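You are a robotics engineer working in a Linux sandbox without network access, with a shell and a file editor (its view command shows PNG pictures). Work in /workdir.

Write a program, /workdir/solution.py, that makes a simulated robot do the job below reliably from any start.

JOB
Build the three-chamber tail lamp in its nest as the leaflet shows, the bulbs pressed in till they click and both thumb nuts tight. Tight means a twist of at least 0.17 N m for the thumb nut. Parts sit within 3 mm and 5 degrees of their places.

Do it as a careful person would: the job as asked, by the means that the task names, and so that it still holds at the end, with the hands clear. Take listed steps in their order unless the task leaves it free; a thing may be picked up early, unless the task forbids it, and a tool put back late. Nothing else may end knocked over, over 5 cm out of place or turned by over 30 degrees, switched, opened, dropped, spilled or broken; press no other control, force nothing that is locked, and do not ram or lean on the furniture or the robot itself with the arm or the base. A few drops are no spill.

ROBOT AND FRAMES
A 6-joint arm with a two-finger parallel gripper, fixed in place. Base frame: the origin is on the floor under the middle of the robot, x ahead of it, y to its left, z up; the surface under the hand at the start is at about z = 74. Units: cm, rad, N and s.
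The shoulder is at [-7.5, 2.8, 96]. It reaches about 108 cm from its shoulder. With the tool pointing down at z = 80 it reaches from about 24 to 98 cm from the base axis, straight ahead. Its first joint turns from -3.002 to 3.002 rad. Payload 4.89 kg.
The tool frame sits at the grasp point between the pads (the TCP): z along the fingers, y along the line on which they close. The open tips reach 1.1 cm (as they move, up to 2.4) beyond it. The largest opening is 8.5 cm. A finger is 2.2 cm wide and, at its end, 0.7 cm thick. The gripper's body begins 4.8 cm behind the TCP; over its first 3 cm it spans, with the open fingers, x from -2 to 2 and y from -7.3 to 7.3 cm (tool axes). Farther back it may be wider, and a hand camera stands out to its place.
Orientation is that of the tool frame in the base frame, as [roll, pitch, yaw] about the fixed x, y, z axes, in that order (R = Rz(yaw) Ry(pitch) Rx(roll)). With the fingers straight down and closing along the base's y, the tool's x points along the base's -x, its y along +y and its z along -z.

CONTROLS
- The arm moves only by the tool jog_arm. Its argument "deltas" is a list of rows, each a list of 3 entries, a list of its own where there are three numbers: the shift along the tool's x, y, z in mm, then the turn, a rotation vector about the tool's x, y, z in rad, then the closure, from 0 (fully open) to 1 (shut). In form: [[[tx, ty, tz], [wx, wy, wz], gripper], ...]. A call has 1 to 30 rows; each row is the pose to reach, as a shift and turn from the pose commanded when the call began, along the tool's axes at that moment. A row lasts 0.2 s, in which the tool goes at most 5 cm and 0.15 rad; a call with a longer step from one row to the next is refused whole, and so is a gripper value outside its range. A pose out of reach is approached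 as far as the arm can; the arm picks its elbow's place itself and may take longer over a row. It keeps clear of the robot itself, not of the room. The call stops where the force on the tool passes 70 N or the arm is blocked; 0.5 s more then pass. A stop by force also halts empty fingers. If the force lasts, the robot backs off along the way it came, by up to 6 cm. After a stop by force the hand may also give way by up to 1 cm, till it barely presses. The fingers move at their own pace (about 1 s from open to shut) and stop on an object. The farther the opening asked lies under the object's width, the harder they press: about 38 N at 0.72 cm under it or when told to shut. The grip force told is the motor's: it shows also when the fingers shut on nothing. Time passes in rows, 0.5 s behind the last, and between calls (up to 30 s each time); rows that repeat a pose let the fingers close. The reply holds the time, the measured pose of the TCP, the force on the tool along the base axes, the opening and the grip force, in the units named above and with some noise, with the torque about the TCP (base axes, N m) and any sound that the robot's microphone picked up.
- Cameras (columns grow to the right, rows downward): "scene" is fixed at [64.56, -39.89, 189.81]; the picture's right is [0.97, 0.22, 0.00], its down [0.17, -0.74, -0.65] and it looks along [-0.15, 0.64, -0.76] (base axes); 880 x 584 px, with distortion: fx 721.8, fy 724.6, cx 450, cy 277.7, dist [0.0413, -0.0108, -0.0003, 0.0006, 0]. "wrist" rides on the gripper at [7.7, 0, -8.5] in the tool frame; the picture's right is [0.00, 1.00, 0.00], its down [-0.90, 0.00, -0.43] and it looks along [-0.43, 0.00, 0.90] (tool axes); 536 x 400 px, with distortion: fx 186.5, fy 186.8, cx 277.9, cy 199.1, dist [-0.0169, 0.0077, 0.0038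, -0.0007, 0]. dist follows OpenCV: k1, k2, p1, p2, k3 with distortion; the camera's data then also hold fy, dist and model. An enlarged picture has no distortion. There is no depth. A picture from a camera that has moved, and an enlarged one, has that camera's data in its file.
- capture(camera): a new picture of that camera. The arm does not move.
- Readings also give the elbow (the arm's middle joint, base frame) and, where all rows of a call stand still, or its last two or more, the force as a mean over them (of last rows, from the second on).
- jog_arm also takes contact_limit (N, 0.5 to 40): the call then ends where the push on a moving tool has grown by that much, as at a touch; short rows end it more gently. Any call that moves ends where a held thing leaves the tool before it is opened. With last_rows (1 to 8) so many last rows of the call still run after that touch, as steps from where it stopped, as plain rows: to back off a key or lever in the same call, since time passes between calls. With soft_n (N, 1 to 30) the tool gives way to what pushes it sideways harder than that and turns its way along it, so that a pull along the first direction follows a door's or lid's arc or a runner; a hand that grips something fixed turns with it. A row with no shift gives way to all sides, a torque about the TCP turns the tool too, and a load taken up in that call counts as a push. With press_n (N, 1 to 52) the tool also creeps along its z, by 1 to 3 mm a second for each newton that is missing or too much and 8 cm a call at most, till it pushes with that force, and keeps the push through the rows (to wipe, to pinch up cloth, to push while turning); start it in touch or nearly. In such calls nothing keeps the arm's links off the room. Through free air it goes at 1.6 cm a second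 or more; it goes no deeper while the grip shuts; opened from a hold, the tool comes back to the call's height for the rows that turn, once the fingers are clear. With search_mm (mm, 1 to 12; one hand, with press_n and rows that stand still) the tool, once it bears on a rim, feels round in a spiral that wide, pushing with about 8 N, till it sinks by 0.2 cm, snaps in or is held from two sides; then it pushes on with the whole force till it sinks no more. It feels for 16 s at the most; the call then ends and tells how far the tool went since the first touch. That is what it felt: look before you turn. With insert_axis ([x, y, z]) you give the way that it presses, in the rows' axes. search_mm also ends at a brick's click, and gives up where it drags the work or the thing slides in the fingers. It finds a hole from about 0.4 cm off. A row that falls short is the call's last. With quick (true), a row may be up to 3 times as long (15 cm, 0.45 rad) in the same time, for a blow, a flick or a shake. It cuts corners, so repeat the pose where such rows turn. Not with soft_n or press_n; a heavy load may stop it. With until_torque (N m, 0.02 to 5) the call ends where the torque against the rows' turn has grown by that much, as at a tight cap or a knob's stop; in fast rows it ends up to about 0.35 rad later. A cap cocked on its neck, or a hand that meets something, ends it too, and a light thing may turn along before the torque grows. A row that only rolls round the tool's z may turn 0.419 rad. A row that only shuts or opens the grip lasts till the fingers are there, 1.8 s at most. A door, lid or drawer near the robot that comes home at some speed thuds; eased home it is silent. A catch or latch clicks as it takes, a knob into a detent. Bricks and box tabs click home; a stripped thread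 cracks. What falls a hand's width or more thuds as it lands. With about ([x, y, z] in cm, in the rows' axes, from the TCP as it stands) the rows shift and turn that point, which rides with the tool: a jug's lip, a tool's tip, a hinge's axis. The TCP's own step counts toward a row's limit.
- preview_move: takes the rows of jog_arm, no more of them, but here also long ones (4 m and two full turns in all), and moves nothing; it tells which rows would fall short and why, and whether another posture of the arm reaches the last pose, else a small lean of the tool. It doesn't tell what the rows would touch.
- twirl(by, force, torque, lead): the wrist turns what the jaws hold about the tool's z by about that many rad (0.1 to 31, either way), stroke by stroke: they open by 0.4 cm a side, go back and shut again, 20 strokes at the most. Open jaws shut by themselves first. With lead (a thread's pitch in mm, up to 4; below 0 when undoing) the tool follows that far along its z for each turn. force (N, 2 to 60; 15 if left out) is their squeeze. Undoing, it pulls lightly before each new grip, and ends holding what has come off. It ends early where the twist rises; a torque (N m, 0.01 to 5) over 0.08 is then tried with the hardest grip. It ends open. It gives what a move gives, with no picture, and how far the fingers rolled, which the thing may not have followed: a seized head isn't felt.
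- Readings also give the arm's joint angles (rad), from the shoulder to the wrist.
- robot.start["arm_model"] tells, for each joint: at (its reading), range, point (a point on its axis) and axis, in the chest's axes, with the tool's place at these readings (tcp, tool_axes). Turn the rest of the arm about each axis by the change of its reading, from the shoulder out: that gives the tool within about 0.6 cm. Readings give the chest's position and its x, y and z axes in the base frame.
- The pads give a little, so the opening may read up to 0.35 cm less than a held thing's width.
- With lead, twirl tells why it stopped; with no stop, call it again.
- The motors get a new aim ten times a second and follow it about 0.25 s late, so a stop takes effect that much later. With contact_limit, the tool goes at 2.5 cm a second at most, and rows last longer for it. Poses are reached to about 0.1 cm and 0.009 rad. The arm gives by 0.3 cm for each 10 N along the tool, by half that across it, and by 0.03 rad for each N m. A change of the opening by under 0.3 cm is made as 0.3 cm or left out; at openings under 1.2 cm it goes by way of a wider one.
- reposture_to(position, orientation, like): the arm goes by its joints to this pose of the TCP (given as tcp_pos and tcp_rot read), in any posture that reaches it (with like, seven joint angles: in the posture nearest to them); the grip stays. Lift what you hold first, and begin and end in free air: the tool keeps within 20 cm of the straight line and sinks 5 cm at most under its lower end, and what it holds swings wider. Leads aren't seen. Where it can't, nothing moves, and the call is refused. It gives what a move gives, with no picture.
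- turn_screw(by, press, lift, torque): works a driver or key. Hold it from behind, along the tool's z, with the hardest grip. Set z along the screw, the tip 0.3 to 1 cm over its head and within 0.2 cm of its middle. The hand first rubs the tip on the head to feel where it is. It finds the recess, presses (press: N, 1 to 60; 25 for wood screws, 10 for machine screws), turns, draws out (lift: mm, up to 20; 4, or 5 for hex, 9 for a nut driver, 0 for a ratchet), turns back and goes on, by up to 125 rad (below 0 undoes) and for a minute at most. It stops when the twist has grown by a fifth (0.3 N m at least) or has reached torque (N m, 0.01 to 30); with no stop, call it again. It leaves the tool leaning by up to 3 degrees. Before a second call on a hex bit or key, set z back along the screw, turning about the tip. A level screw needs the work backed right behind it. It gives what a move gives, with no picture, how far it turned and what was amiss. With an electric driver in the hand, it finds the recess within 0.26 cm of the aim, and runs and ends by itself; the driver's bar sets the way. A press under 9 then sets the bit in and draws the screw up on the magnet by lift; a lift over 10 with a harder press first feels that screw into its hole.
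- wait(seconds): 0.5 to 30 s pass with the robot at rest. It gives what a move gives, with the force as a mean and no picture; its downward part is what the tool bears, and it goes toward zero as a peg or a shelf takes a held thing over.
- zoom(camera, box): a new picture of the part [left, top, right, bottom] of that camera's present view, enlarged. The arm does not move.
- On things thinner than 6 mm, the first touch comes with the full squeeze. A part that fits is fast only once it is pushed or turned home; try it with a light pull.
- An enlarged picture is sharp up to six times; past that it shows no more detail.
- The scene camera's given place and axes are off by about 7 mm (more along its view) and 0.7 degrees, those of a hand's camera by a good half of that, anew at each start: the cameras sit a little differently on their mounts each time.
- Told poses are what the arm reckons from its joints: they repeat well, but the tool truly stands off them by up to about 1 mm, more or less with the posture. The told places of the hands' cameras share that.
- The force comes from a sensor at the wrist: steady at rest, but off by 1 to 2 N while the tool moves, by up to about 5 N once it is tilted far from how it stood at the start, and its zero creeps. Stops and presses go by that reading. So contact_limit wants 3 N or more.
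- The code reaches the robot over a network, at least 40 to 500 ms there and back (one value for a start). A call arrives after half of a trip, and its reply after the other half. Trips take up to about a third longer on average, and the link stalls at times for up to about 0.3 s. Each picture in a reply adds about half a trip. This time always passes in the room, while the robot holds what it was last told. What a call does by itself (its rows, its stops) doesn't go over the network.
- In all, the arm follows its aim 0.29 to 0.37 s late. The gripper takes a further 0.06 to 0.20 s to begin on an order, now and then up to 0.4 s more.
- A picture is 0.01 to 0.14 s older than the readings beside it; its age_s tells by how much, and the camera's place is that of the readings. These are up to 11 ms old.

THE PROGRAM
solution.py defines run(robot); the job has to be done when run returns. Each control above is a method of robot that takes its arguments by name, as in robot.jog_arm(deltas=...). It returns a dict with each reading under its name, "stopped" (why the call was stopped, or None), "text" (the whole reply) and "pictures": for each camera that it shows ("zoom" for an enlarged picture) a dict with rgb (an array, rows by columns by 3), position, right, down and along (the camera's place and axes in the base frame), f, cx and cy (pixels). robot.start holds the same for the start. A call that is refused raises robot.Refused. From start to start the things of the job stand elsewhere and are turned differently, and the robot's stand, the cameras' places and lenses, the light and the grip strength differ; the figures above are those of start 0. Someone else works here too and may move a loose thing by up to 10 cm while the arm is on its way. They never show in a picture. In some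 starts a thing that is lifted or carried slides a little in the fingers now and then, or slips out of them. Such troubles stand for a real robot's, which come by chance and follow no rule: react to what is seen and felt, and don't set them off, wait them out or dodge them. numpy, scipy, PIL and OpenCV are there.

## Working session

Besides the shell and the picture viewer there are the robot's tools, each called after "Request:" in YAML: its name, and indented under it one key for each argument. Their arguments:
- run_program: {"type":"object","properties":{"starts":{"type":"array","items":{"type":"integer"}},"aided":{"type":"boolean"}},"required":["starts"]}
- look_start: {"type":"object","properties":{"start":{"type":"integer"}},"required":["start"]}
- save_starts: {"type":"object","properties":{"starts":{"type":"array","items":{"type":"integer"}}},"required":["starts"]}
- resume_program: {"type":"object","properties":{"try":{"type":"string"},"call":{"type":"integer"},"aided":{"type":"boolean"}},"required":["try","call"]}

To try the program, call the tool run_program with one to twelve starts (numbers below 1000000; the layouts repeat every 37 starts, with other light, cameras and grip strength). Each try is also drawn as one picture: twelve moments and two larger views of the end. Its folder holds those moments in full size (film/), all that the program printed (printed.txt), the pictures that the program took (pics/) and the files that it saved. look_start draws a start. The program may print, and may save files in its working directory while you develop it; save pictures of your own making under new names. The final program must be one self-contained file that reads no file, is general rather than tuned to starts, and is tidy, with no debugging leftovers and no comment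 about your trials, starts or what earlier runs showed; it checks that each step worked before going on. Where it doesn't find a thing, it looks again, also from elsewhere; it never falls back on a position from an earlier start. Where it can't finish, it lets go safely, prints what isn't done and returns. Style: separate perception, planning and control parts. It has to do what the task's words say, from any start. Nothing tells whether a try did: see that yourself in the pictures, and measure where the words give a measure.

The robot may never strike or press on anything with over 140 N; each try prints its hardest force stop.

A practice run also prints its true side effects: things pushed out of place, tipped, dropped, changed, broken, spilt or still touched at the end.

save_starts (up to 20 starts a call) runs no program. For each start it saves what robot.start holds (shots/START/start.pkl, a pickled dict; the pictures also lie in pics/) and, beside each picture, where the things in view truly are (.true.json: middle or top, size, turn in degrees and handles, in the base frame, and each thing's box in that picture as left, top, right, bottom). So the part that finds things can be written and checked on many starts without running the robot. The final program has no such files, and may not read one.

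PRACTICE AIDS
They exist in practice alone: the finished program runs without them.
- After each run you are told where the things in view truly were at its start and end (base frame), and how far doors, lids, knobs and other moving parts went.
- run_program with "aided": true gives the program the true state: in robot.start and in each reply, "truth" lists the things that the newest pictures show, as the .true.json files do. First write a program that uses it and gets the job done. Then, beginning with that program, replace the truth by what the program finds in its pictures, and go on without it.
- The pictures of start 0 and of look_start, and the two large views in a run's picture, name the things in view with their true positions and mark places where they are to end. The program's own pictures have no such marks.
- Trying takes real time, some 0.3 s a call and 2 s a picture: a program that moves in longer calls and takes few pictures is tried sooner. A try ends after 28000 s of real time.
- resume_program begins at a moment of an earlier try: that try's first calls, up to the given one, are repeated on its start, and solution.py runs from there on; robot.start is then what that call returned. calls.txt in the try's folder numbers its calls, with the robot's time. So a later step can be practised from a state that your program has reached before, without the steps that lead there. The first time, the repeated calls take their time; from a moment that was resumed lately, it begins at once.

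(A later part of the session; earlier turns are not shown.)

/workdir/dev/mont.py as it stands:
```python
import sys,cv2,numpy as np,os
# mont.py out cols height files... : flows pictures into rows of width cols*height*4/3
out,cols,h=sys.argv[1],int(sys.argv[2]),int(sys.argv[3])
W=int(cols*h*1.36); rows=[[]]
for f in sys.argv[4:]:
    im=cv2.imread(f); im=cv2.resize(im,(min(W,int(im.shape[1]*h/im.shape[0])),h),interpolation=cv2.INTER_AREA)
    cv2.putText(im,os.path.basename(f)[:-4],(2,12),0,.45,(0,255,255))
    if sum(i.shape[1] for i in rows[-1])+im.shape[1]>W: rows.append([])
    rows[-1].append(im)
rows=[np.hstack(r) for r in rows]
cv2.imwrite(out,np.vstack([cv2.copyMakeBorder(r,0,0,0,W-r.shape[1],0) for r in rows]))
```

```bash
cd /workdir && cat src/d_plan.py src/c_find2.py src/z_dev.py dev/x_drop.py dev/x_cfg.py build.py
```

```text
# ======================================================================================
# Planning: kinematics, clearance and routes
# ======================================================================================

class Kinematics:
    """The arm's six turning joints, from the model that the robot gives at its start."""
    ELBOW_BEND = 0.3
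    LIMIT_MARGIN = 0.06

    def __init__(self, start):
        model = start["arm_model"]
        self.moving = [i for i, axis in enumerate(model["axis"]) if np.linalg.norm(axis) > 0.5]
        self.home = np.array(model["at"])[self.moving]
        self.points = np.array(model["point"])[self.moving] + start["chest position"]
        self.axes = unit(np.array(model["axis"])[self.moving])
        self.limits = np.array(model["range"])[self.moving] + [self.LIMIT_MARGIN, -self.LIMIT_MARGIN]
        self.limits[2, 0] = self.ELBOW_BEND
        self.tool = make_pose(start["tcp_pos"], Rotation.from_euler("xyz", start["tcp_rot"]).as_matrix())

    def forward(self, joints):
        """For rows of joint angles: the tool's poses, and each joint's point and axis."""
        motion = np.tile(np.eye(4), (len(joints), 1, 1))
        points, axes = [], []
        for point, axis, angles in zip(self.points, self.axes, (joints - self.home).T):
            points.append(motion[:, :3, :3] @ point + motion[:, :3, 3])
            axes.append(motion[:, :3, :3] @ axis)
            step = np.tile(np.eye(4), (len(joints), 1, 1))
            step[:, :3, :3] = turn(angles[:, None] * axis)
            step[:, :3, 3] = point - step[:, :3, :3] @ point
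            motion = motion @ step
        return motion @ self.tool, np.stack(points, 1), np.stack(axes, 1)

    def solve(self, poses, seeds=None):
        """Joint angles for the poses in the arm's posture of the start, and which are within range."""
        poses = np.array(poses)
        if seeds is None:
            seeds = np.tile(self.home, (len(poses), 1))
            offsets = poses[:, :3, 3] - self.points[0]
            seeds[:, 0] += wrap(np.arctan2(offsets[:, 1], offsets[:, 0]) - heading(self.tool[:3, 3] - self.points[0]))
            left = turn_vector(self.forward(seeds)[0][:, :3, :3].transpose(0, 2, 1) @ poses[:, :3, :3])
            seeds[:, 5] += left[:, 2]
        joints = np.array(seeds)
        for _ in range(30):
            reached, points, axes = self.forward(joints)
            error = np.c_[poses[:, :3, 3] - reached[:, :3, 3],
                          30 * turn_vector(poses[:, :3, :3] @ reached[:, :3, :3].transpose(0, 2, 1))]
            if np.abs(error).max() < 0.01:
                break
            rates = np.concatenate([np.cross(axes, reached[:, None, :3, 3] - points), 30 * axes], 2)
            step = np.linalg.solve(rates @ rates.transpose(0, 2, 1) + 0.5 * np.eye(6), rates @ error[..., None])[..., 0]
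            joints += step / np.maximum(1, np.abs(step).max(1, keepdims=True) / 0.4)
            joints[:, 2] = np.maximum(joints[:, 2], 0.1)
        joints[:, 5] = wrap(joints[:, 5])
        within = ((joints > self.limits[:, 0]) & (joints < self.limits[:, 1])).all(1)
        return joints, within & (np.abs(error).max(1) < 0.05) & (np.abs(np.sin(joints[:, 4])) > 0.35)

    def reaches(self, poses):
        return self.solve(poses)[1]

    def outward(self, point):
        """The level direction from the arm's first axis to the point."""
        return level(heading(point - self.points[0]))


def surface_points(solid, spacing):
    points = []
    for a, b, c in solid.corners[ConvexHull(solid.corners).simplices]:
        count = int(np.ceil(max(np.linalg.norm(b - a), np.linalg.norm(c - a), np.linalg.norm(c - b)) / spacing))
        shares = np.array([(i, j) for i in range(count + 1) for j in range(count + 1 - i)]) / count
        points.append(a + shares @ np.array([b - a, c - a]))
    points = np.vstack([solid.corners] + points)
    return points[np.unique(np.round(points / spacing * 1.5), axis=0, return_index=True)[1]]


class Clearance:
    """Tells how much room the hand, and what it holds, has among the obstacles."""
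    SPACINGS = (0.4, 0.6, 1.0) * 2 + (1.3,) * 4
    MARGINS = (0.0, 0.03, 0.25) * 2 + (0.5,) * 4
    WRIST_RADIUS = 7.0
    hands = {}

    def __init__(self, obstacles, floor=TABLE_Z):
        self.obstacles, self.floor = obstacles, floor

    @classmethod
    def hand(cls, opening):
        """Points on the hand, each with the margin that it needs."""
        key = round(opening, 1)
        if key not in cls.hands:
            clouds = [surface_points(solid, spacing) for solid, spacing in zip(hand_solids(key), cls.SPACINGS)]
            margins = np.repeat(cls.MARGINS, [len(cloud) for cloud in clouds])
            cls.hands[key] = np.vstack([np.c_[np.vstack(clouds), margins], (0, 0, -24, cls.WRIST_RADIUS)])
        return cls.hands[key]

    def of_points(self, points, margins=0.0, enough=3.0):
        margins = np.broadcast_to(margins, len(points))
        room = min(enough, (points[:, 2] - margins).min() - self.floor)
        for solid in self.obstacles:
            near = np.linalg.norm(points - solid.middle, axis=1) - margins < solid.radius + room
            if near.any():
                room = min(room, (solid.distance(points[near]) - margins[near]).min())
        return room

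    def of_hand(self, poses, opening, load=None):
        """The least room over the poses; load is a cloud of points in the tool's frame."""
        cloud = self.hand(opening)
        if load is not None:
            cloud = np.vstack([cloud, np.c_[load, np.zeros(len(load))]])
        return min(self.of_points(carry(pose, cloud[:, :3]), cloud[:, 3]) for pose in poses)


def straight(start, end, count):
    """count poses on the straight way from start (left out) to end."""
    rotation = turn_vector(start[:3, :3].T @ end[:3, :3])
    return [make_pose(start[:3, 3] + (end[:3, 3] - start[:3, 3]) * share, start[:3, :3] @ turn(rotation * share))
            for share in np.arange(1, count + 1) / count]


class Router:
    """Finds ways through free air, as poses one control row apart."""
    STEP, TURN_STEP = 3.5, 0.135
    LOOSE_THING_HEIGHT = 4.6

    def __init__(self, kinematics):
        self.kinematics = kinematics

    def leg(self, start, end):
        """A straight move that starts and ends gently; the tool turns as its joints allow. None if out of reach."""
        ends, within = self.kinematics.solve([start, end])
        if not within[1]:
            return None
        shift = end[:3, 3] - start[:3, 3]
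        shares = np.linspace(0, 1, 41)
        for_turn = self.kinematics.forward(ends[0] + shares[:, None] * (ends[1] - ends[0]))[0][:, :3, :3]
        rate = np.linalg.norm(turn_vector(for_turn[:-1].transpose(0, 2, 1) @ for_turn[1:]), axis=1).max() * 40
        count = int(np.ceil(max(np.linalg.norm(shift) / self.STEP, rate / self.TURN_STEP, 0.5))) + 1
        speeds = np.r_[0.5, np.ones(count - 2), 0.5]
        shares = np.cumsum(speeds) / speeds.sum()
        seeds = ends[0] + shares[:, None] * (ends[1] - ends[0])
        poses = self.kinematics.forward(seeds)[0]
        poses[:, :3, 3] = start[:3, 3] + shares[:, None] * shift
        poses[-1] = end
        joints, within = self.kinematics.solve(poses, seeds)
        within |= shares < 0.3
        return list(poses) if within.all() and np.abs(joints - seeds)[:, 5].max() < 1 else None

    def route(self, start, goal, clearance, opening, load=None):
        """The lowest clear way: up, across and down, if need be by a point nearer to the arm's foot."""
        ends = clearance.of_hand([start], opening, load), clearance.of_hand([goal], opening, load)
        far = flat_distance(start[:3, 3], goal[:3, 3]) > 8
        cruise = Clearance(clearance.obstacles, clearance.floor + (self.LOOSE_THING_HEIGHT if far else 0))
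        low = min(start[2, 3], goal[2, 3])
        for inward, rise in itertools.product((0, 12, 25), (0, 1.5, 3, 5, 8, 12, 18, 28)):
            first, last = (shifted(pose, UP * max(0, low + rise - pose[2, 3])) for pose in (start, goal))
            stations = [first, last]
            if inward:
                halfway = self.kinematics.forward(self.kinematics.solve(stations)[0].mean(0)[None])[0][0]
                middle = (first[:3, 3] + last[:3, 3]) / 2
                stations.insert(1, make_pose(middle - inward * self.kinematics.outward(middle), halfway[:3, :3]))
            legs = [(start, first, clearance, ends[0] - 0.1), (last, goal, clearance, ends[1] - 0.1)]
            legs[1:1] = [(a, b, cruise, 0.8) for a, b in zip(stations, stations[1:])]
            way = []
            for a, b, checker, needed in legs:
                if np.allclose(a, b):
                    continue
                poses = self.leg(a, b)
                if poses is None or checker.of_hand(poses, opening, load) < min(needed, 0.8):
                    break
                way += poses + [b]
            else:
                return way or [goal]
        return None


def hand_down(facing, lean=0.0, roll=0.0):
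    """The tool's axes with its camera looking towards facing; lean swings the fingers that way too."""
    return rot_z(facing) @ rot_y(-lean) @ rot_x(roll) @ np.diag([-1.0, 1.0, -1.0])


def viewpoint(point, distance, facing, slant, row_angle=0.3):
    """The tool's pose that sets the camera at this distance from the point, slant off the vertical.

    The point then shows row_angle over the picture's middle, clear of the fingers.
    """
    axes = hand_down(facing, slant + row_angle - angle_between(CAMERA_IN_TOOL[:3, 2], UP))
    eye = point + distance * (np.cos(slant) * UP - np.sin(slant) * level(facing))
    return make_pose(eye - axes @ CAMERA_IN_TOOL[:3, 3], axes)


# ======================================================================================
# Perception: a part that lies anyhow
# ======================================================================================

def changes(view, before, z):
    """The pixels that differ from an earlier view from the same place; what both show lies near the height z."""
    pixels = np.dstack(np.meshgrid(*[np.arange(size) for size in view.size]))
    earlier = before.sample(before.smooth, view.on_level(pixels, z))
    unknown = earlier.sum(2) == 0
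    earlier *= np.median((view.smooth / (earlier + 1))[~unknown], axis=0)
    slack = np.ones((5, 5))
    gap = np.maximum(view.smooth - cv2.dilate(earlier, slack), cv2.erode(earlier, slack) - view.smooth)
    return (gap > 5 + 0.1 * earlier).any(2) | unknown


class Trace:
    """How ill each pixel of a view fits a sought part: not at all on unexplained patches of its tint, most on the mat."""

    def __init__(self, view, thing, known, changed=True):
        self.view = view
        tints = Tints(view.smooth)
        scale = view.focal[0] / np.linalg.norm(thing.position - view.eye)
        tint = next(each.tint for group in STENCILS for each in group
                    if (each.kind, each.colour) == (thing.kind, thing.colour))
        covered = view.cover([*view.blockers, *known])
        fresh = (cv2.distanceTransform(np.uint8(~covered), cv2.DIST_L2, 3) > 0.15 * scale) & changed
        likely = cv2.morphologyEx(np.uint8(fresh & (getattr(tints, tint) > 0.5)), cv2.MORPH_OPEN, np.ones((3, 3)))
        labels = ndimage.label(likely)[0]
        largest = 2.5 * np.prod(np.sort(np.ptp(thing.shape.corners, axis=0))[1:]) * scale ** 2
        likely[np.bincount(labels.ravel())[labels] > largest] = 0
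        distance = cv2.distanceTransform(1 - likely, cv2.DIST_L2, 3).clip(0, 1e4) / scale
        weight = np.select([(tints.mat > 0.5) & ~covered, fresh & (tints.blue + tints.yellow < 0.5)], [1.0, 0.3], 0.5)
        self.fit = np.float32(0.5 - weight * distance / (distance + 0.3))

    def misfit(self, points):
        return 0.5 - self.view.sample(self.fit, points)


def probe_points(shape):
    """About a hundred points on the part's rims and corners."""
    points = np.vstack([solid.corners for solid in shape.solids] + [shape.edges[:, :3]])
    chosen = [0]
    gaps = np.full(len(points), np.inf)
    while len(chosen) < 100:
        gaps = np.minimum(gaps, np.linalg.norm(points - points[chosen[-1]], axis=1))
        chosen.append(gaps.argmax())
    return points[chosen]


def silhouette_poses(thing, traces, reach, table_z):
    """Unlike poses within reach of the part's last place in which it would explain the traces, best first.

    Random poses on the likely spots are bettered by ever smaller random steps.
    """
    dice = np.random.default_rng(0)
    probes = probe_points(thing.shape)
    middle = probes.mean(0)
    probes = probes - middle
    arms = np.sqrt((probes ** 2).sum(1).mean() - (probes ** 2).mean(0))

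    def misfit(places, axes):
        points = probes @ axes.transpose(0, 2, 1) + places[:, None]
        sunk = np.maximum(table_z - points[..., 2].min(1), 0)
        return np.mean([trace.misfit(points).mean(1) for trace in traces], 0) + 0.5 * sunk

    across = np.arange(-reach, reach, 0.4)
    spots = box_corners(thing.position[0] + across, thing.position[1] + across, table_z + np.arange(0.3, 9, 0.4))
    spots = spots.reshape(len(across), -1, 3)
    costs = np.mean([trace.misfit(spots) for trace in traces], 0)
    if costs.min() > 0.35:
        return []
    count = 12000
    axes = Rotation.from_quat(dice.normal(size=(count, 4))).as_matrix()
    if thing.kind in PLATES:
        axes = turn(dice.uniform(-np.pi, np.pi, (count, 1)) * UP) @ turn(dice.normal(size=(count, 3)) * (0.3, 0.12, 0))
    places = dice.choice(spots[costs < costs.min() + 0.1], count)
    places -= np.einsum("nij,nj->ni", axes, dice.choice(probes, count))
    costs = misfit(places, axes)
    for keep, stride in zip(np.geomspace(400, 60, 30).astype(int), np.geomspace(0.6, 0.03, 30)):
        best = np.repeat(np.argsort(costs)[:keep], 8)
        steps = dice.normal(size=(len(best), 6)) * stride * (np.arange(len(best)) % 8 > 0)[:, None]
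        places, axes = places[best] + steps[:, :3], axes[best] @ turn(steps[:, 3:] / arms)
        costs = misfit(places, axes)
        best = costs.reshape(keep, 8).argmin(1) + 8 * np.arange(keep)
        places, axes, costs = places[best], axes[best], costs[best]
    poses = []
    for index in np.argsort(costs):
        pose = make_pose(places[index] - axes[index] @ middle, axes[index])
        if len(poses) < 8 and all(mismatch(thing.kind, pose, other) > 0.35 for other in poses):
            poses.append(pose)
    return poses


def mismatch(kind, pose, other):
    """How far the part's points lie apart in two poses, its symmetries aside."""
    corners = SHAPES[kind].corners
    relative = inverse(other) @ pose
    relative = relative @ spun(rot_z(-heading(relative[:3, 0]) if kind in ROUND else np.pi * (relative[0, 0] < 0)))
    return float(np.linalg.norm(carry(relative, corners) - corners, axis=1).max())


def fit_anyhow(thing, traces, reach, solids, table_z):
    """The pose and support of a part that has tumbled or leans. It has to rest on the bench or on one of the solids."""
    views = [trace.view for trace in traces]
    probes = probe_points(thing.shape)
    best = (0.0, thing.pose, 0.0)
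    for start in silhouette_poses(thing, traces, reach, table_z):
        pose, support = fit_pose(thing.shape, views, start, (0.5, 0.5, 0.5, 0.2, 0.2, 0.2), reach=0.4)
        points = carry(pose, probes)
        misfit = np.mean([trace.misfit(points[None]).mean() for trace in traces])
        gap = np.min([points[:, 2] - table_z] + [solid.distance(points) for solid in solids])
        merit = support - misfit - 0.3 * min(abs(gap), 0.6)
        dbg("      guess", brief(pose), "support %.2f misfit %.2f gap %.2f merit %.2f" % (support, misfit, gap, merit))  #DEV
        best = max(best, (merit, pose, support), key=lambda each: each[0])
    return best[1:]




import pickle as _pk, time as _time, sys as _sys, traceback as _tb
_LOG = open("log.txt", "w") if __name__ != "sol" else _sys.stdout
np.set_printoptions(precision=3, suppress=True, linewidth=200)


def dbg(*a):
    print(*a, file=_LOG, flush=True)


class Recorder:
    def __init__(self, robot):
        self._r, self.start, self.Refused, self.n, self.truth, self.t = robot, robot.start, robot.Refused, CALL0, {}, 0

    def __getattr__(self, name):
        def call(**kw):
            r = getattr(self._r, name)(**kw)
            self.n += 1
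            if "truth" in r:
                self.last_truth = r["truth"]
                for t in r["truth"] if isinstance(r["truth"], list) else []:
                    if "centre" in t:
                        seen = self.truth.setdefault(t["name"], [])
                        if not any(np.abs(np.subtract(m, t["centre"])).max() < 0.25 for m in seen):
                            seen.append(t["centre"])
                            dbg("   TRUTH", t["name"], t["centre"], "yaw", t.get("yaw"), "tilt", t.get("tilt"))
            if "tcp_pos" in r:
                skip = ("time", "tcp_", "ft_", "grip", "joint", "elbow", "chest")
                extra = [l for l in r["text"].split("\n") if not l.startswith(skip)]
                o = {k: v for k, v in kw.items() if k not in ("deltas", "insert_axis")}
                dbg(f"  #{self.n} t{r['time']} {name[:5]}{len(kw.get('deltas', ''))}", o or "", r["tcp_pos"], "F", r["ft_force"], "T", r["ft_torque"], "w", r["grip_width"], r["gripper_force"], *extra)
            return r
        return call


_shots = [0]


def show(tag, views, items):
    """items: (shape, pose)"""
    ims = []
    for v in views:
        im = np.ascontiguousarray(v.rgb[..., ::-1])
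        for k, (shape, pose) in enumerate(items):
            for u in v.project(visible_edges(v, shape, pose)[0]):
                cv2.circle(im, (int(u[0] * 8), int(u[1] * 8)), 6, ((255, 0, 255), (0, 255, 255), (255, 255, 0))[k % 3], -1, cv2.LINE_AA, 3)
        ims.append(cv2.copyMakeBorder(im, 0, 600 - im.shape[0], 0, 0, 0)[:max(w.rgb.shape[0] for w in views)])
    _shots[0] += 1
    f = f"ov{_shots[0]:03d}_{tag.replace(' ', '_')}.jpg"
    cv2.imwrite(f, np.hstack(ims), [1, 88])
    dbg("  >", f)
    return f


def dump(name, obj):
    def slim(o):
        if isinstance(o, View):
            return ("view", {k: v for k, v in o.__dict__.items() if k not in ("smooth", "blockers")}, [(s.corners, s.planes) for s in o.blockers])
        if isinstance(o, Thing):
            return ("thing", dict(o.__dict__))
        if isinstance(o, (list, tuple)):
            return type(o)(slim(x) for x in o)
        if isinstance(o, dict):
            return {k: slim(x) for k, x in o.items()}
        return o
    _pk.dump(slim(obj), open(name + ".pkl", "wb"))


def undump(path):
    def fat(o):
        if isinstance(o, tuple) and len(o) and isinstance(o[0], str) and o[0] == "view":
            v = View.__new__(View)
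            v.__dict__.update(o[1])
            v.smooth = cv2.GaussianBlur(v.rgb.astype(np.float32), (0, 0), 0.8)
            v.blockers = [Solid(*s) for s in o[2]]
            return v
        if isinstance(o, tuple) and len(o) and isinstance(o[0], str) and o[0] == "thing":
            return Thing(**o[1])
        if isinstance(o, (list, tuple)):
            return type(o)(fat(x) for x in o)
        if isinstance(o, dict):
            return {k: fat(x) for k, x in o.items()}
        return o
    return fat(_pk.load(open(path, "rb")))


def brief(pose):
    return f"{pose[:3, 3].round(3)} z{pose[:3, 2].round(3)} h{np.degrees(heading(pose[:3, 0])):.2f}"


def checkpoint(work, index):
    work.arm.rest()
    dbg("CHECKPOINT step", index, "call", work.arm.robot.n)
    plain = lambda o: {k: v for k, v in o.__dict__.items()}
    d = plain(work)
    for k in ("arm", "cameras", "kinematics", "router"):
        d.pop(k)
    d["clutter"] = [s.corners for s in work.clutter]
    c = plain(work.cameras); c.pop("robot"); c.pop("arm")
    dump(f"ck{index}", (d, c, plain(work.kinematics), work.arm.asked_opening))


def restore(work, robot):
    d, c, k, opening = undump(f"/workdir/runs/{RESUME}/ck{FIRST}.pkl")
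    work.upset = set()
    work.__dict__.update(d)
    work.clutter = [Solid(s) for s in d["clutter"]]
    work.arm = Arm(robot)
    work.arm.asked_opening = opening
    work.cameras = Cameras.__new__(Cameras)
    work.cameras.__dict__.update(c, robot=robot, arm=work.arm)
    work.kinematics = Kinematics.__new__(Kinematics)
    work.kinematics.__dict__.update(k)
    work.router = Router(work.kinematics)


if RESUME:
    Workplace.__init__ = restore
    Assembly.prepare = lambda self: None
_steps, _do, _withdraw, _index = leaflet_steps, Assembly.do, Assembly.withdraw, [FIRST]
leaflet_steps = lambda: _steps()[FIRST:LAST + 1]


def _do2(self, step):
    checkpoint(self.work, _index[0])
    _do(self, step)
    _index[0] += 1


def _withdraw2(self):
    checkpoint(self.work, _index[0] if _index[0] > min(LAST, 11) else 99)
    _withdraw(self)
    self.work.cameras.scene()


Assembly.do, Assembly.withdraw = _do2, _withdraw2
_run = run


def run(robot):
    try:
        _run(Recorder(robot))
    except Exception:
        dbg(_tb.format_exc())
        raise
_hover = Handler.hover
_dropped = set()


def _hover_drop(self, targets):
    work, arm = self.work, self.arm
    thing = work.held
    key = _index[0]
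    if len(targets) == 1 or key in _dropped or key not in DROPS:
        return _hover(self, targets)
    _dropped.add(key)
    dice = np.random.default_rng(int(abs(arm.pose[0, 3]) * 100) + key + SEED)
    target = self.planner().landing(thing.kind, work.hold, self.width, targets)[0]
    for _ in range(30):
        how = DROPS[key]
        goal = self.tool_for(target, HOVER_HEIGHTS[thing.kind] + 1.5)
        if how == "nest":
            offset = work.nest.pose[:3, :3] @ (dice.uniform(-5, 5), dice.uniform(-4, 4), 0)
            twist = dice.normal(size=3) * (0.05, 0.05, 0.4)
        else:
            offset = work.nest.pose[:3, :3] @ (dice.uniform(-20, 20), dice.uniform(-14, -9), -1.5)
            twist = dice.normal(size=3) * ((0.15, 0.15, 0.5) if thing.kind in PLATES else (0.6, 0.6, 0.5))
        part = goal @ work.hold
        goal = make_pose(part[:3, 3] + offset, turn(twist) @ part[:3, :3]) @ inverse(work.hold)
        try:
            work.travel(goal, goal)
            break
        except Setback as s:
            if "no clear way" not in str(s):
                raise
    dbg("DROP", thing.name, how)
    arm.grip(min(arm.opening + 2.5, 8.5))
    raise Setback("dropped on purpose")


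Handler.hover = _hover_drop
SEED = 0
DROPS = {0: "nest", 1: "nest", 2: "nest", 3: "mat", 4: "nest", 5: "nest", 6: "mat", 7: "nest", 8: "nest", 9: "nest", 10: "mat"}
import sys, re, glob
# build.py [final] [extra files...]
args = sys.argv[1:]
final = 'final' in args
extra = [a for a in args if a.endswith('.py')]
files = sorted(glob.glob('/workdir/src/[a-y]_*.py'))
text = ''.join(open(f).read() for f in files)
if final:
    text = ''.join(l for l in text.splitlines(True) if '#DEV' not in l)
else:
    o = dict(a.split('=') for a in args if '=' in a)
    call = 0
    if 'resume' in o:
        call = int(re.search(rf"CHECKPOINT step {o['first']} call (\d+)", open(f"/workdir/runs/{o['resume']}/log.txt").read()).group(1))
        print('resume', o['resume'], 'call', call)
    text += f"\nRESUME, FIRST, LAST, CALL0 = {o.get('resume')!r}, {o.get('first', 0)}, {o.get('last', 99)}, {call}\n"
    text += ''.join('\n' + open(f).read() for f in extra) + open('/workdir/src/z_dev.py').read()
open('/workdir/solution.py', 'w').write(text.rstrip('\n') + '\n')
if not final:
    open('/workdir/dev/sol.py', 'w').write(text)
compile(text, 'solution.py', 'exec')
print(len(text.splitlines()), 'lines')
```

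```bash
cd /workdir && ls runs/026_start2 | head -80; ls runs/026_start3 | tail -30; ls runs/026_start5 | tail -30; cat dev/lg.sh dev/hdr.py
```

```text
calls.txt
ck0.pkl
ck1.pkl
ck2.pkl
ck3.pkl
ck99.pkl
film
film.png
held12.pkl
held13.pkl
held16.pkl
held20.pkl
held21.pkl
held25.pkl
held29.pkl
held3.pkl
held30.pkl
held34.pkl
held35.pkl
held39.pkl
held40.pkl
held44.pkl
held7.pkl
held8.pkl
log.txt
nest17.pkl
nest26.pkl
nest31.pkl
nest4.pkl
nest41.pkl
nest45.pkl
nest48.pkl
nest54.pkl
nest60.pkl
nest64.pkl
nest68.pkl
ov001_locate_reflector.jpg
ov002_pre_reflector.jpg
ov003_held_reflector.jpg
ov004_stray_reflector.jpg
ov005_stray_reflector.jpg
ov006_pre_reflector.jpg
ov007_held_reflector.jpg
ov008_held_reflector.jpg
ov009_sits.jpg
ov010_locate_orange_bulb.jpg
ov011_pre_orange_bulb.jpg
ov012_held_orange_bulb.jpg
ov013_held_orange_bulb.jpg
ov014_locate_orange_bulb.jpg
ov015_pre_orange_bulb.jpg
ov016_held_orange_bulb.jpg
ov017_stray_orange_bulb.jpg
ov018_stray_orange_bulb.jpg
ov019_pre_orange_bulb.jpg
ov020_held_orange_bulb.jpg
ov021_held_orange_bulb.jpg
ov022_locate_clear_bulb.jpg
ov023_stray_clear_bulb.jpg
ov024_pre_clear_bulb.jpg
ov025_held_clear_bulb.jpg
ov026_stray_clear_bulb.jpg
ov027_stray_clear_bulb.jpg
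ov028_pre_clear_bulb.jpg
ov029_held_clear_bulb.jpg
ov030_held_clear_bulb.jpg
ov031_stray_clear_bulb.jpg
ov032_stray_clear_bulb.jpg
ov033_pre_clear_bulb.jpg
ov034_held_clear_bulb.jpg
ov035_held_clear_bulb.jpg
ov036_locate_clear_bulb.jpg
ov037_stray_clear_bulb.jpg
ov038_pre_clear_bulb.jpg
ov039_held_clear_bulb.jpg
ov040_held_clear_bulb.jpg
ov041_stray_clear_bulb.jpg
ov042_stray_clear_bulb.jpg
ov043_pre_clear_bulb.jpg
ov044_held_clear_bulb.jpg
ov063_locate_gasket.jpg
ov064_stray_gasket.jpg
ov065_locate_gasket.jpg
ov066_stray_gasket.jpg
pics
printed.txt
solution.py
stray17.pkl
stray18.pkl
stray19.pkl
stray21.pkl
stray23.pkl
stray28.pkl
stray31.pkl
stray32.pkl
stray36.pkl
stray37.pkl
stray4.pkl
stray42.pkl
stray45.pkl
stray46.pkl
stray5.pkl
stray53.pkl
stray54.pkl
stray56.pkl
stray58.pkl
stray60.pkl
stray62.pkl
stray64.pkl
stray66.pkl
ov013_pre_orange_bulb.jpg
ov014_held_orange_bulb.jpg
ov015_stray_orange_bulb.jpg
ov016_stray_orange_bulb.jpg
ov017_locate_orange_bulb.jpg
ov018_stray_orange_bulb.jpg
ov019_locate_orange_bulb.jpg
ov020_stray_orange_bulb.jpg
ov021_locate_orange_bulb.jpg
ov022_stray_orange_bulb.jpg
ov023_locate_orange_bulb.jpg
ov024_stray_orange_bulb.jpg
ov025_locate_orange_bulb.jpg
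ov026_stray_orange_bulb.jpg
ov027_locate_orange_bulb.jpg
ov028_stray_orange_bulb.jpg
pics
printed.txt
solution.py
stray11.pkl
stray15.pkl
stray16.pkl
stray18.pkl
stray20.pkl
stray22.pkl
stray24.pkl
stray26.pkl
stray28.pkl
stray4.pkl
stray5.pkl
#!/bin/bash
# lg.sh run [from-pattern] [width] [all]: the log without the noisy lines
f=/workdir/runs/$1/log.txt
sed -n "/${2:-.}/,\$p" $f | grep -v -e "sighting" -e "calib view" -e "    check" -e "leaflet score" -e "^  > " -e "refresh: new \[\] " | sed -e 's/np.float64//g; s/array//g; s/mean force: \[[^]]*\]//; s/stopped in row \([0-9]*\): the force on the tool changed by as much.*/TOUCH/; s/contact_limit/cl/; s/  */ /g' | if [ -z "$4" ]; then grep -v -E "jog_a[0-9]+ \[.*w [0-9.]+ [0-9.-]+ ?$" | sed 's/ T \[[^]]*\]//'; else cat; fi | cut -c1-${3:-200}
import importlib.util, os, pickle, glob
spec=importlib.util.spec_from_file_location("sol","/workdir/dev/sol.py"); sol=importlib.util.module_from_spec(spec); sys.modules["sol"]=sol; spec.loader.exec_module(sol)
globals().update({k:v for k,v in sol.__dict__.items() if not k.startswith("__")})
def load_work(run,k):
    d,c,kin,opening=undump(f"/workdir/runs/{run}/ck{k}.pkl")
    work=Workplace.__new__(Workplace); work.upset=set(); work.__dict__.update(d); work.clutter=[Solid(s) for s in d["clutter"]]
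    work.kinematics=Kinematics.__new__(Kinematics); work.kinematics.__dict__.update(kin); work.router=Router(work.kinematics)
    return work
```

```bash
cd /workdir && python3 dev/mont.py dev/v.png 1 400 runs/026_start2/ov045* runs/026_start2/ov049* runs/026_start3/ov054* runs/026_start5/ov016*; dev/lg.sh 026_start2 "DROP clear bulb mat" 200 | grep -v guess | head -60
```

```text
DROP clear bulb mat
 TRUTH clear wedge bulb [55.4, 33.4, 75.4] yaw 16.0 tilt 94
SETBACK clear bulb at +6 cm dropped on purpose
 #330 t599.1 jog_a15 {'cl': 15} [51.71, 29.47, 86.96] F [1.6, 2.2, 2.4] w 4.41 0.0
stray clear bulb [45.302 52.348 77.003] z[-0. 0. 1.] h-45.25 0.0
stray clear bulb [52.785 31.451 75.503] z[0. 0. 1.] h0.00 0.0
stray clear bulb [ 29.072 127.448 77.468] z[-0.112 -0.639 0.761] h78.87 0.26
stray clear bulb [45.302 52.348 77.003] z[-0. 0. 1.] h-45.25 0.0
stray clear bulb [27.605 45.438 84.877] z[ 0.713 -0.69 0.126] h-113.81 0.61
stray clear bulb [27.605 45.438 84.877] z[ 0.713 -0.69 0.126] h-113.81 0.0
stray clear bulb [83.971 1.55 75.503] z[0. 0. 1.] h0.00 0.0
stray clear bulb [ 29.837 128.633 77.102] z[ 0.467 -0.73 0.498] h-41.01 0.33
SETBACK clear bulb at +6 cm there is no clear way
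stray clear bulb [ 29.389 127.365 77.236] z[ 0.103 -0.861 0.498] h5.30 0.26
stray clear bulb [45.302 52.348 77.003] z[-0. 0. 1.] h-45.25 0.0
stray clear bulb [23.534 46.562 81.903] z[ 0.677 -0.734 0.045] h41.45 0.62
stray clear bulb [23.534 46.562 81.903] z[ 0.677 -0.734 0.045] h41.45 0.0
stray clear bulb [83.829 1.409 75.503] z[0. 0. 1.] h0.00 0.0
stray clear bulb [ 29.881 128.703 77.326] z[ 0.52 -0.851 0.068] h-163.11 0.32
SETBACK clear bulb at +6 cm there is no clear way
stray clear bulb [ 29.64 128.43 76.782] z[-0.749 -0.663 0.027] h-49.84 0.19
stray clear bulb [45.302 52.348 77.003] z[-0. 0. 1.] h-45.25 0.0
stray clear bulb [25.49 46.022 83.325] z[ 0.608 -0.79 -0.075] h-134.20 0.64
stray clear bulb [25.49 46.022 83.325] z[ 0.608 -0.79 -0.075] h-134.20 0.0
stray clear bulb [ 29.867 124.421 79. ] z[-0.845 -0.534 -0.037] h-55.29 0.27
stray clear bulb [68.426 75.012 80.845] z[ 0.409 -0.911 -0.045] h-158.34 0.63
stray clear bulb [68.426 75.012 80.845] z[ 0.409 -0.911 -0.045] h-158.34 0.0
stray clear bulb [45.302 52.348 75.503] z[0. 0. 1.] h0.00 0.0
stray clear bulb [ 33.048 114.211 75.503] z[0. 0. 1.] h0.00 0.0
stray clear bulb [45.302 52.348 77.003] z[-0. 0. 1.] h-45.25 0.0
stray clear bulb [26.987 45.584 84.409] z[ 0.725 -0.672 0.153] h-127.16 0.65
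stray clear bulb [26.987 45.584 84.409] z[ 0.725 -0.672 0.153] h-127.16 0.0
 #651 t1111.4 wait0 {'seconds': 0.5} [26.57, 46.05, 94.94] F [1.4, 1.8, 1.2] w 8.51 0.0 
CHECKPOINT step 99 call 651
 #652 t1115.1 jog_a15 {'cl': 15} [26.56, 46.03, 99.04] F [1.2, 1.5, 1.0] w 8.51 0.1
```

View /workdir/dev/v.png

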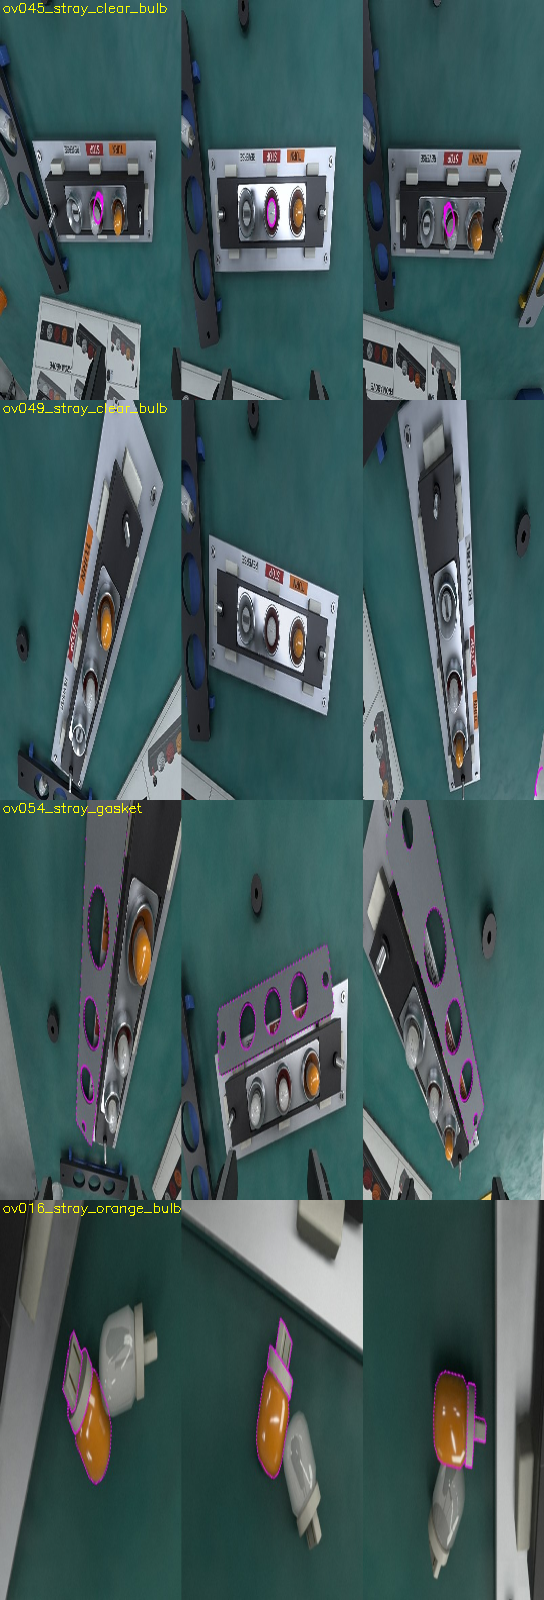

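```bash
cd /workdir && cat dev/ed.py && cat src/c_find.py
```

```text
def sub(p,*pairs):
    p='/workdir/src/'+p+'.py'; s=open(p).read()
    for a,b in zip(pairs[::2],pairs[1::2]):
        assert a in s,(p,a)
        s=s.replace(a,b)
    open(p,'w').write(s)
def cut(p,start,end,new):
    p='/workdir/src/'+p+'.py'; s=open(p).read()
    a=s.index(start); b=s.index(end,a+1) if end else len(s)
    open(p,'w').write(s[:a]+new+s[b:])
# ======================================================================================
# Perception: finding things on the bench
# ======================================================================================

class Tints:
    """Soft colour classes of an image, judged against the green mat in it."""

    def __init__(self, image, valid=True):
        red, green, blue = np.moveaxis(np.asarray(image, np.float32), -1, 0)
        greenness = (green - red) / (green + red + 12)
        likely = (greenness > 0.09) & (blue < 1.2 * green) & (blue > 0.65 * green) & valid
        known = likely.sum() > 50
        self.mat_greenness = float(np.median(greenness[likely])) if known else 0.25
        self.light = (red + green + blue) / (np.median((red + green + blue)[likely]) if known else 200)
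        self.blue = ramp(blue / (green + 4), 1.2, 1.45) * ramp(blue / (red + 4), 1.3, 1.7)
        self.mat = ramp(greenness / self.mat_greenness, 0.3, 0.6) * (1 - self.blue)
        warm = ramp((red - blue) / (red + blue + 12), 0.17, 0.32)
        hue = (green - blue) / np.maximum(red - blue, 1)
        self.red = warm * (1 - ramp(hue, 0.12, 0.26))
        self.yellow = warm * ramp(hue, 0.58, 0.7)
        self.orange = warm - self.red - self.yellow
        self.grey = np.clip(1 - self.mat - self.blue - warm, 0, 1)
        self.dark = self.grey * (1 - ramp(self.light, 0.9, 1.4))
        self.pale = self.grey - self.dark
        self.white = self.grey * ramp(self.light, 1.2, 1.7)


def ramp(value, low, high):
    return np.clip((value - low) / (high - low), 0, 1)


class Overhead:
    """Views warped onto a level rectangle; each cell comes from the view that sees it most steeply."""

    def __init__(self, views, frame, halves, cell, hidden=()):
        self.views, self.frame, self.cell = views, frame, cell
        x, y = np.meshgrid(*[np.arange(-int(half / cell), int(half / cell) + 1) * cell for half in halves])
        self.points = carry(frame, np.dstack([x, y, 0 * x]))
        self.pixels = [view.project(self.points).astype(np.float32) for view in views]
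        merits = [np.zeros(x.shape)]
        for view, pixels in zip(views, self.pixels):
            covered = cv2.dilate(np.uint8(view.cover([*view.blockers, *hidden])), np.ones((5, 5)))
            free = view.shows(self.points) & (cv2.remap(covered, pixels, None, cv2.INTER_NEAREST) == 0)
            merits.append(free * unit(view.eye - self.points)[..., 2])
        self.owner = np.argmax(merits, 0) - 1
        self.valid = self.owner >= 0
        self.image = self.gather([view.smooth for view in views])
        self.tints = Tints(self.image, self.valid)

    def gather(self, images):
        chart = np.zeros(self.valid.shape + images[0].shape[2:], np.float32)
        for index, (image, pixels) in enumerate(zip(images, self.pixels)):
            own = self.owner == index
            chart[own] = cv2.remap(np.float32(image), pixels, None, cv2.INTER_LINEAR)[own]
        return chart

    def cover(self, solids, margin=0.0):
        """The cells in which these solids show."""
        return self.grown(self.gather([view.cover(solids) for view in self.views]) > 0.5, margin)

    def grown(self, mask, margin):
        return cv2.distanceTransform(np.uint8(~mask), cv2.DIST_L2, 3) <= margin / self.cell

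    def read(self, layer, points):
        """A layer's values straight under or over the points."""
        cells = (carry(inverse(self.frame), points) - carry(inverse(self.frame), self.points[0, 0])) / self.cell
        return ndimage.map_coordinates(np.float32(layer), np.moveaxis(cells[..., 1::-1], -1, 0), order=1)

    def bench(self):
        """The cells within the outline of the mat."""
        mat = cv2.morphologyEx(np.uint8((self.tints.mat > 0.7) & self.valid), cv2.MORPH_OPEN, np.ones((7, 7)))
        if mat.any():
            cv2.fillConvexPoly(mat, cv2.convexHull(cv2.findNonZero(mat)), 1)
        return self.valid & ~self.grown(mat == 0, 0.5)

    def matches(self, layer, stencil, least):
        """Slides and turns a stencil over a layer; gives the poses at which it scores best, best first."""
        steps = np.arange(-int(stencil.half / self.cell), int(stencil.half / self.cell) + 1) * self.cell
        x, y = np.meshgrid(steps, steps)
        angles = np.arange(0, max(stencil.period, 1e-3), 0.9 / stencil.half)
        scores = np.array([cv2.filter2D(np.float32(layer), -1,
                                        stencil.weights(x * np.cos(a) + y * np.sin(a), y * np.cos(a) - x * np.sin(a)),
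                                        borderType=cv2.BORDER_CONSTANT) for a in angles])
        best = scores.max(0)
        found = []
        while best.max() > least and len(found) < 4:
            cell = np.unravel_index(best.argmax(), best.shape)
            axes = self.frame[:3, :3] @ rot_z(angles[scores[:, cell[0], cell[1]].argmax()])
            found.append((float(best[cell]), make_pose(self.points[cell], axes)))
            offsets = np.abs((self.points - self.points[cell]) @ axes)
            best[(offsets[..., 0] < 0.8 * stencil.length) & (offsets[..., 1] < 0.8 * stencil.width)] = 0
        return found


@dataclass
class Stencil:
    """How a part shows from above: a rounded bar of one tint, with a hole over each chamber if hole > 0."""
    kind: str
    colour: str
    tint: str
    length: float
    width: float
    corner: float = 0.3
    hole: float = 0.0
    lift: float = 0.0

    @property
    def half(self):
        return np.hypot(self.length, self.width) / 2 + 1

    @property
    def period(self):
        return 0.0 if self.length == self.width else np.pi

    def weights(self, x, y):
        beyond = np.abs([x, y]) - np.reshape([self.length, self.width], (2, 1, 1)) / 2 + self.corner
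        outside = np.linalg.norm(np.maximum(beyond, 0), axis=0) + np.minimum(beyond.max(0), 0) - self.corner
        in_hole = np.max([self.hole - np.hypot(x - middle, y) for middle in CHAMBERS.values()], 0)
        body = (outside < -0.15) & ((in_hole < -0.15) | (self.hole == 0))
        gaps = [mask for mask in ((outside > 0.35) & (outside < 1.0), in_hole > 0.2) if mask.any()]
        return np.float32(body / body.sum() - sum(mask / mask.sum() for mask in gaps) / len(gaps))


# From large to small: each group is sought in what the groups before it leave unexplained.
STENCILS = [
    [Stencil("gasket", "", "grey", 26, 5.6, hole=1.97, lift=REST_HEIGHT),
     Stencil("bezel", "", "grey", 26, 5.6, hole=2.33, lift=REST_HEIGHT),
     Stencil("reflector", "", "pale", 16.4, 4.4, hole=1.5), Stencil("rack", "", "white", 15, 4)],
    [Stencil("lens", colour, colour, 4.9, 4.9, 2.45) for colour in CHAMBERS],
    [Stencil("nut", "", "dark", 2.4, 2.4, 1.2), Stencil("bulb", "orange", "orange", 2.3, 2.0, 0.9),
     Stencil("bulb", "clear", "pale", 2.9, 2.0, 0.9)],
]


def best_views(views, point, count=2):
    """The views that show the point most steeply."""
    showing = [view for view in views if view.shows(point, 12) and not any(
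        solid.hides(view.eye, point[None])[0] for solid in view.blockers)]
    return sorted(showing, key=lambda view: -unit(view.eye - point)[2])[:count]


def fit_level(kind, views, guess, reach):
    """The pose and support of a part that lies level near the guess."""
    shape = SHAPES[kind]
    start = best_shift(shape, views, guess, np.eye(3)[:2], reach) if reach > 0.45 else None
    return fit_pose(shape, views, guess, (1, 1, 0.02, 0.002, 0.002, 0.1), reach=min(reach, 0.5), start=start)


def silhouette_matches(thing, view, guesses, hidden):
    """The guesses, each slid to where its silhouette covers the most that is not mat; best first."""
    chart = Overhead([view], make_pose(guesses[0][:3, 3]), (thing.shape.radius + 2.5,) * 2, 0.1, hidden)
    tints = chart.tints
    stuff = (1 - 2 * tints.mat) * chart.valid
    tinted = (tints.orange - tints.grey) * chart.valid * (thing.colour == "orange")
    near = np.linalg.norm(chart.points - chart.frame[:3, 3], axis=2) < 1.6
    found = []
    for guess in guesses:
        solids = [solid.at(guess) for solid in thing.shape.solids]
        score = sum(cv2.filter2D(np.float32(layer), -1, np.float32(chart.cover(part)), borderType=cv2.BORDER_CONSTANT)
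                    for layer, part in ((stuff, solids), (0.5 * tinted, solids[-1:]))) * near
        cell = np.unravel_index(score.argmax(), score.shape)
        found.append((score[cell], shifted(guess, chart.points[cell] - chart.frame[:3, 3])))
    return [pose for _, pose in sorted(found, key=lambda each: -each[0])]


def fit_lying_bulb(bulb, views, table_z, hidden, thorough):
    """The pose and support of a bulb on its side; thorough also finds its roll, and its slope if it leans."""
    place = (*bulb.position[:2], table_z + 0.97)
    guesses = [make_pose(place, rot_z(angle) @ rot_y(np.pi / 2 + 0.05) @ rot_z(0.4))
               for angle in np.arange(0, 2 * np.pi, np.pi / 12)]
    matches = silhouette_matches(bulb, views[0], guesses, hidden)
    reversed_match = next(pose for pose in matches if pose[:3, 2] @ matches[0][:3, 2] < 0)
    starts = [pose @ spun(rot_z(roll)) for pose in (matches[0], reversed_match)
              for roll in np.arange(4 if thorough else 1) * np.pi / 4]
    spread = (0.5, 0.5, 0.2, 0.3, 0.2, 0.3) if thorough else (0.5, 0.5, 0.03, 0.3, 0.03, 0.3)
    fits = [fit_pose(bulb.shape, views, start, spread, rot_z(heading(start[:3, 2])), 0.35) for start in starts]
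    return max(fits, key=lambda fit: fit[1])


def fit_sighting(stencil, pose, views, table_z, hidden):
    """The part as fitted where its stencil matched."""
    thing = Thing(stencil.kind, pose, stencil.colour)
    if stencil.kind == "bulb":
        fits = [fit_lying_bulb(thing, views, table_z, hidden, False)]
    else:
        fits = [fit_level(stencil.kind, views, make_pose((*pose[:2, 3], table_z + lift), pose[:3, :3]), 0.8)
                for lift in {stencil.lift, 0.0}]
    thing.pose, thing.support = max(fits, key=lambda fit: fit[1])
    return thing


def still_there(thing, views):
    """Whether the views bear out that the part lies where it did."""
    if not views:
        return True
    pose, support = fit_pose(thing.shape, views, thing.pose, (0.15, 0.15, 0.03, 0.01, 0.01, 0.03), reach=0.25)
    dbg("    check", thing.name, round(support, 2), round(flat_distance(pose[:3, 3], thing.position), 2))  #DEV
    return support > 0.5 and flat_distance(pose[:3, 3], thing.position) < 0.4


def find_things(chart, table_z, known=()):
    """The parts that the chart shows on the bench besides the known ones, and solids for whatever else is there."""
    free = chart.bench() & ~chart.cover([solid for thing in known for solid in thing.bulk()], 0.3)
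    things = []
    for group in STENCILS:
        sightings = []
        hidden = [solid for thing in (*known, *things) for solid in thing.bulk()]
        for stencil in group:
            tint = getattr(chart.tints, stencil.tint) * free
            if tint.sum() * chart.cell ** 2 < 0.25 * stencil.length * stencil.width:
                continue
            for score, pose in chart.matches(np.where(chart.valid, tint, 0.25), stencil, 0.42):
                views = best_views(chart.views, pose[:3, 3])
                if views:
                    thing = fit_sighting(stencil, pose, views, table_z, hidden)
                    dbg("    sighting", thing.name, brief(thing.pose), round(score, 2), round(thing.support, 2))  #DEV
                    sightings.append((score + thing.support, thing))
        for merit, thing in sorted(sightings, key=lambda each: -each[0]):
            area = chart.cover(thing.bulk())
            if merit > 1.2 and thing.support > 0.45 and (area & free).sum() > 0.6 * area.sum():
                things.append(thing)
                free &= ~chart.grown(area, 0.3)
    return things, find_clutter(chart, free, table_z)


def find_clutter(chart, free, table_z):
    """Prisms over the patches that are not mat: the rests, the bin, or a part in an odd position."""
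    stuff = cv2.morphologyEx(np.uint8(free & (chart.tints.mat < 0.3)), cv2.MORPH_OPEN, np.ones((3, 3)))
    depth = cv2.distanceTransform(stuff, cv2.DIST_L2, 3) * chart.cell
    labels, count = ndimage.label(stuff)
    solids = []
    for label in range(1, count + 1):
        patch = labels == label
        if patch.sum() * chart.cell ** 2 > 0.4:
            height = np.clip(2 * depth[patch].max() + 0.3, REST_HEIGHT, 8)
            if height < 4.8 and (chart.tints.yellow + chart.tints.blue)[patch].mean() > 0.5:
                height = REST_HEIGHT
            rim = chart.points[patch][:, :2]
            solids.append(Solid([(x, y, table_z + z) for x, y in rim[ConvexHull(rim).vertices] for z in (0, height)]))
    return solids


def find_nest(view, around, half):
    """The nest's rough pose, from its orange, red and white sockets in a row on black; None if unseen."""
    top = TABLE_Z + NEST_THICKNESS + SOCKET_TOP - 0.3
    chart = Overhead([view], make_pose((around[0], around[1], top)), (half, half), 0.25)
    tints = chart.tints

    def spots(layer):
        smooth = cv2.GaussianBlur(layer * chart.valid, (0, 0), 2)
        return chart.points[(smooth > 0.35) & (smooth == ndimage.maximum_filter(smooth, 9))]

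    def share(layer, pose, offsets):
        return chart.read(layer * chart.valid, view.on_level(view.project(carry(pose, offsets)), top)).mean()

    best = (0.62, None)
    for red, orange in itertools.product(spots(tints.red), spots(tints.orange)):
        if abs(flat_distance(red, orange) - 6) < 0.9:
            pose = make_pose(red, rot_z(heading(red - orange)))
            housing = [(x, y, -0.3) for x in (-9.5, -4, -2, 2, 4, 9.5) for y in (-1.5, 0, 1.5)]
            score = min(share(tints.grey, pose, housing), share(tints.white, pose, ring(0.55, 0, 6, 8)) + 0.4,
                        share(1 - tints.white, pose, housing) + 0.25,
                        share(tints.mat, pose, [(x, y, -3) for x in range(-16, 17, 2) for y in (-7.5, 7.5)]) + 0.3)
            best = max(best, (score, pose), key=lambda each: each[0])
    return None if best[1] is None else shifted(best[1], UP * (TABLE_Z + NEST_THICKNESS - top))


def find_leaflet(views, nest, guess=None):
    """The leaflet's pose on the bench beyond the nest, from its white margin against the mat; None if unseen."""
    tints = [Tints(view.smooth) for view in views]
    free = [np.float32(~view.cover(view.blockers)) for view in views]
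    slope = unit(np.array([0, 14.7, 26.7]))
    rim = np.array([(x, 0, 0, 1) for x in range(-20, 21, 2)]
                   + [(x, up, -np.sign(x), 0) for x in (-21, 21) for up in range(1, 11)], float)
    best, spans, count = np.array([0.0, 22.0, 0.0]), np.array([20.0, 14.0, 0.5]), 21
    if guess is not None:
        guess = inverse(nest) @ guess
        best, spans, count = np.r_[guess[:2, 3], heading(guess[:3, 0])], spans / 4, 11
    for band in (1.2, 0.6, 0.3):
        steps = np.array(list(itertools.product(np.linspace(-1, 1, count), repeat=3)))
        trials = best + steps * spans
        score = -0.004 * (steps ** 2).sum(1)
        for side, tint in ((band, "grey"), (-band, "mat")):
            probes = (rim[:, :1] + side * rim[:, 2:3]) * (1, 0, 0) + (rim[:, 1:2] + side * rim[:, 3:]) * slope
            points = probes @ turn(trials[:, 2:] * UP).transpose(0, 2, 1)
            points = carry(nest, points + np.c_[trials[:, :2], np.full(len(trials), -NEST_THICKNESS)][:, None])
            seen = [view.sample(mask, points) * view.shows(points) for view, mask in zip(views, free)]
            votes = [view.sample(2 * getattr(each, tint) - 1, points) for view, each in zip(views, tints)]
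            score = score + ((np.array(votes) * seen).sum(0) / np.maximum(sum(seen), 1)).mean(1) / 2
        best, spans = trials[score.argmax()], spans / 3
    dbg("   leaflet score", score.max(), best)  #DEV
    return nest @ make_pose((best[0], best[1], -NEST_THICKNESS), rot_z(best[2])) if score.max() > 0.3 else None


def fit_held(thing, view, leeway):
    """The pose and support of a part between the pads, and whether it has slid or swung in their plane.

    One view says little of depth, so the depth in the fingers is kept unless the part has plainly moved.
    """
    shape, guess, axes = thing.shape, thing.pose, view.tool[:3, :3]
    steady = fit_pose(shape, [view], guess, (0.1, 0.05, 0.01, 0.004, 0.005, 0.02), axes, 0.25)
    spread = (0.2, 0.05, 0.2, 0.01, 0.1, 0.02)
    fits = [fit_pose(shape, [view], guess, spread, axes, 0.25)]
    if fits[0][1] < 0.7:
        pads = view.tool @ make_pose((0, 0, 1.5))
        for angle in np.linspace(-0.45, 0.45, 11):
            start = best_shift(shape, [view], pads @ spun(rot_y(angle)) @ inverse(pads) @ guess, axes.T[::2], 0.9)
            fits.append(fit_pose(shape, [view], start, spread, axes, 0.25))
    loose = max(fits, key=lambda fit: fit[1])
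    for name, (pose, support) in (("steady", steady), ("loose", loose)):  #DEV
        dbg("   held", name, round(support, 2), axes.T @ (pose - guess)[:3, 3], axes.T @ turn_vector(pose[:3, :3] @ guess[:3, :3].T))  #DEV
    slid = loose[1] > steady[1] + 0.1 or abs((steady[0] - guess)[:3, 3] @ axes[:, 0]) > leeway
    return (*(loose if slid else steady), slid)
```

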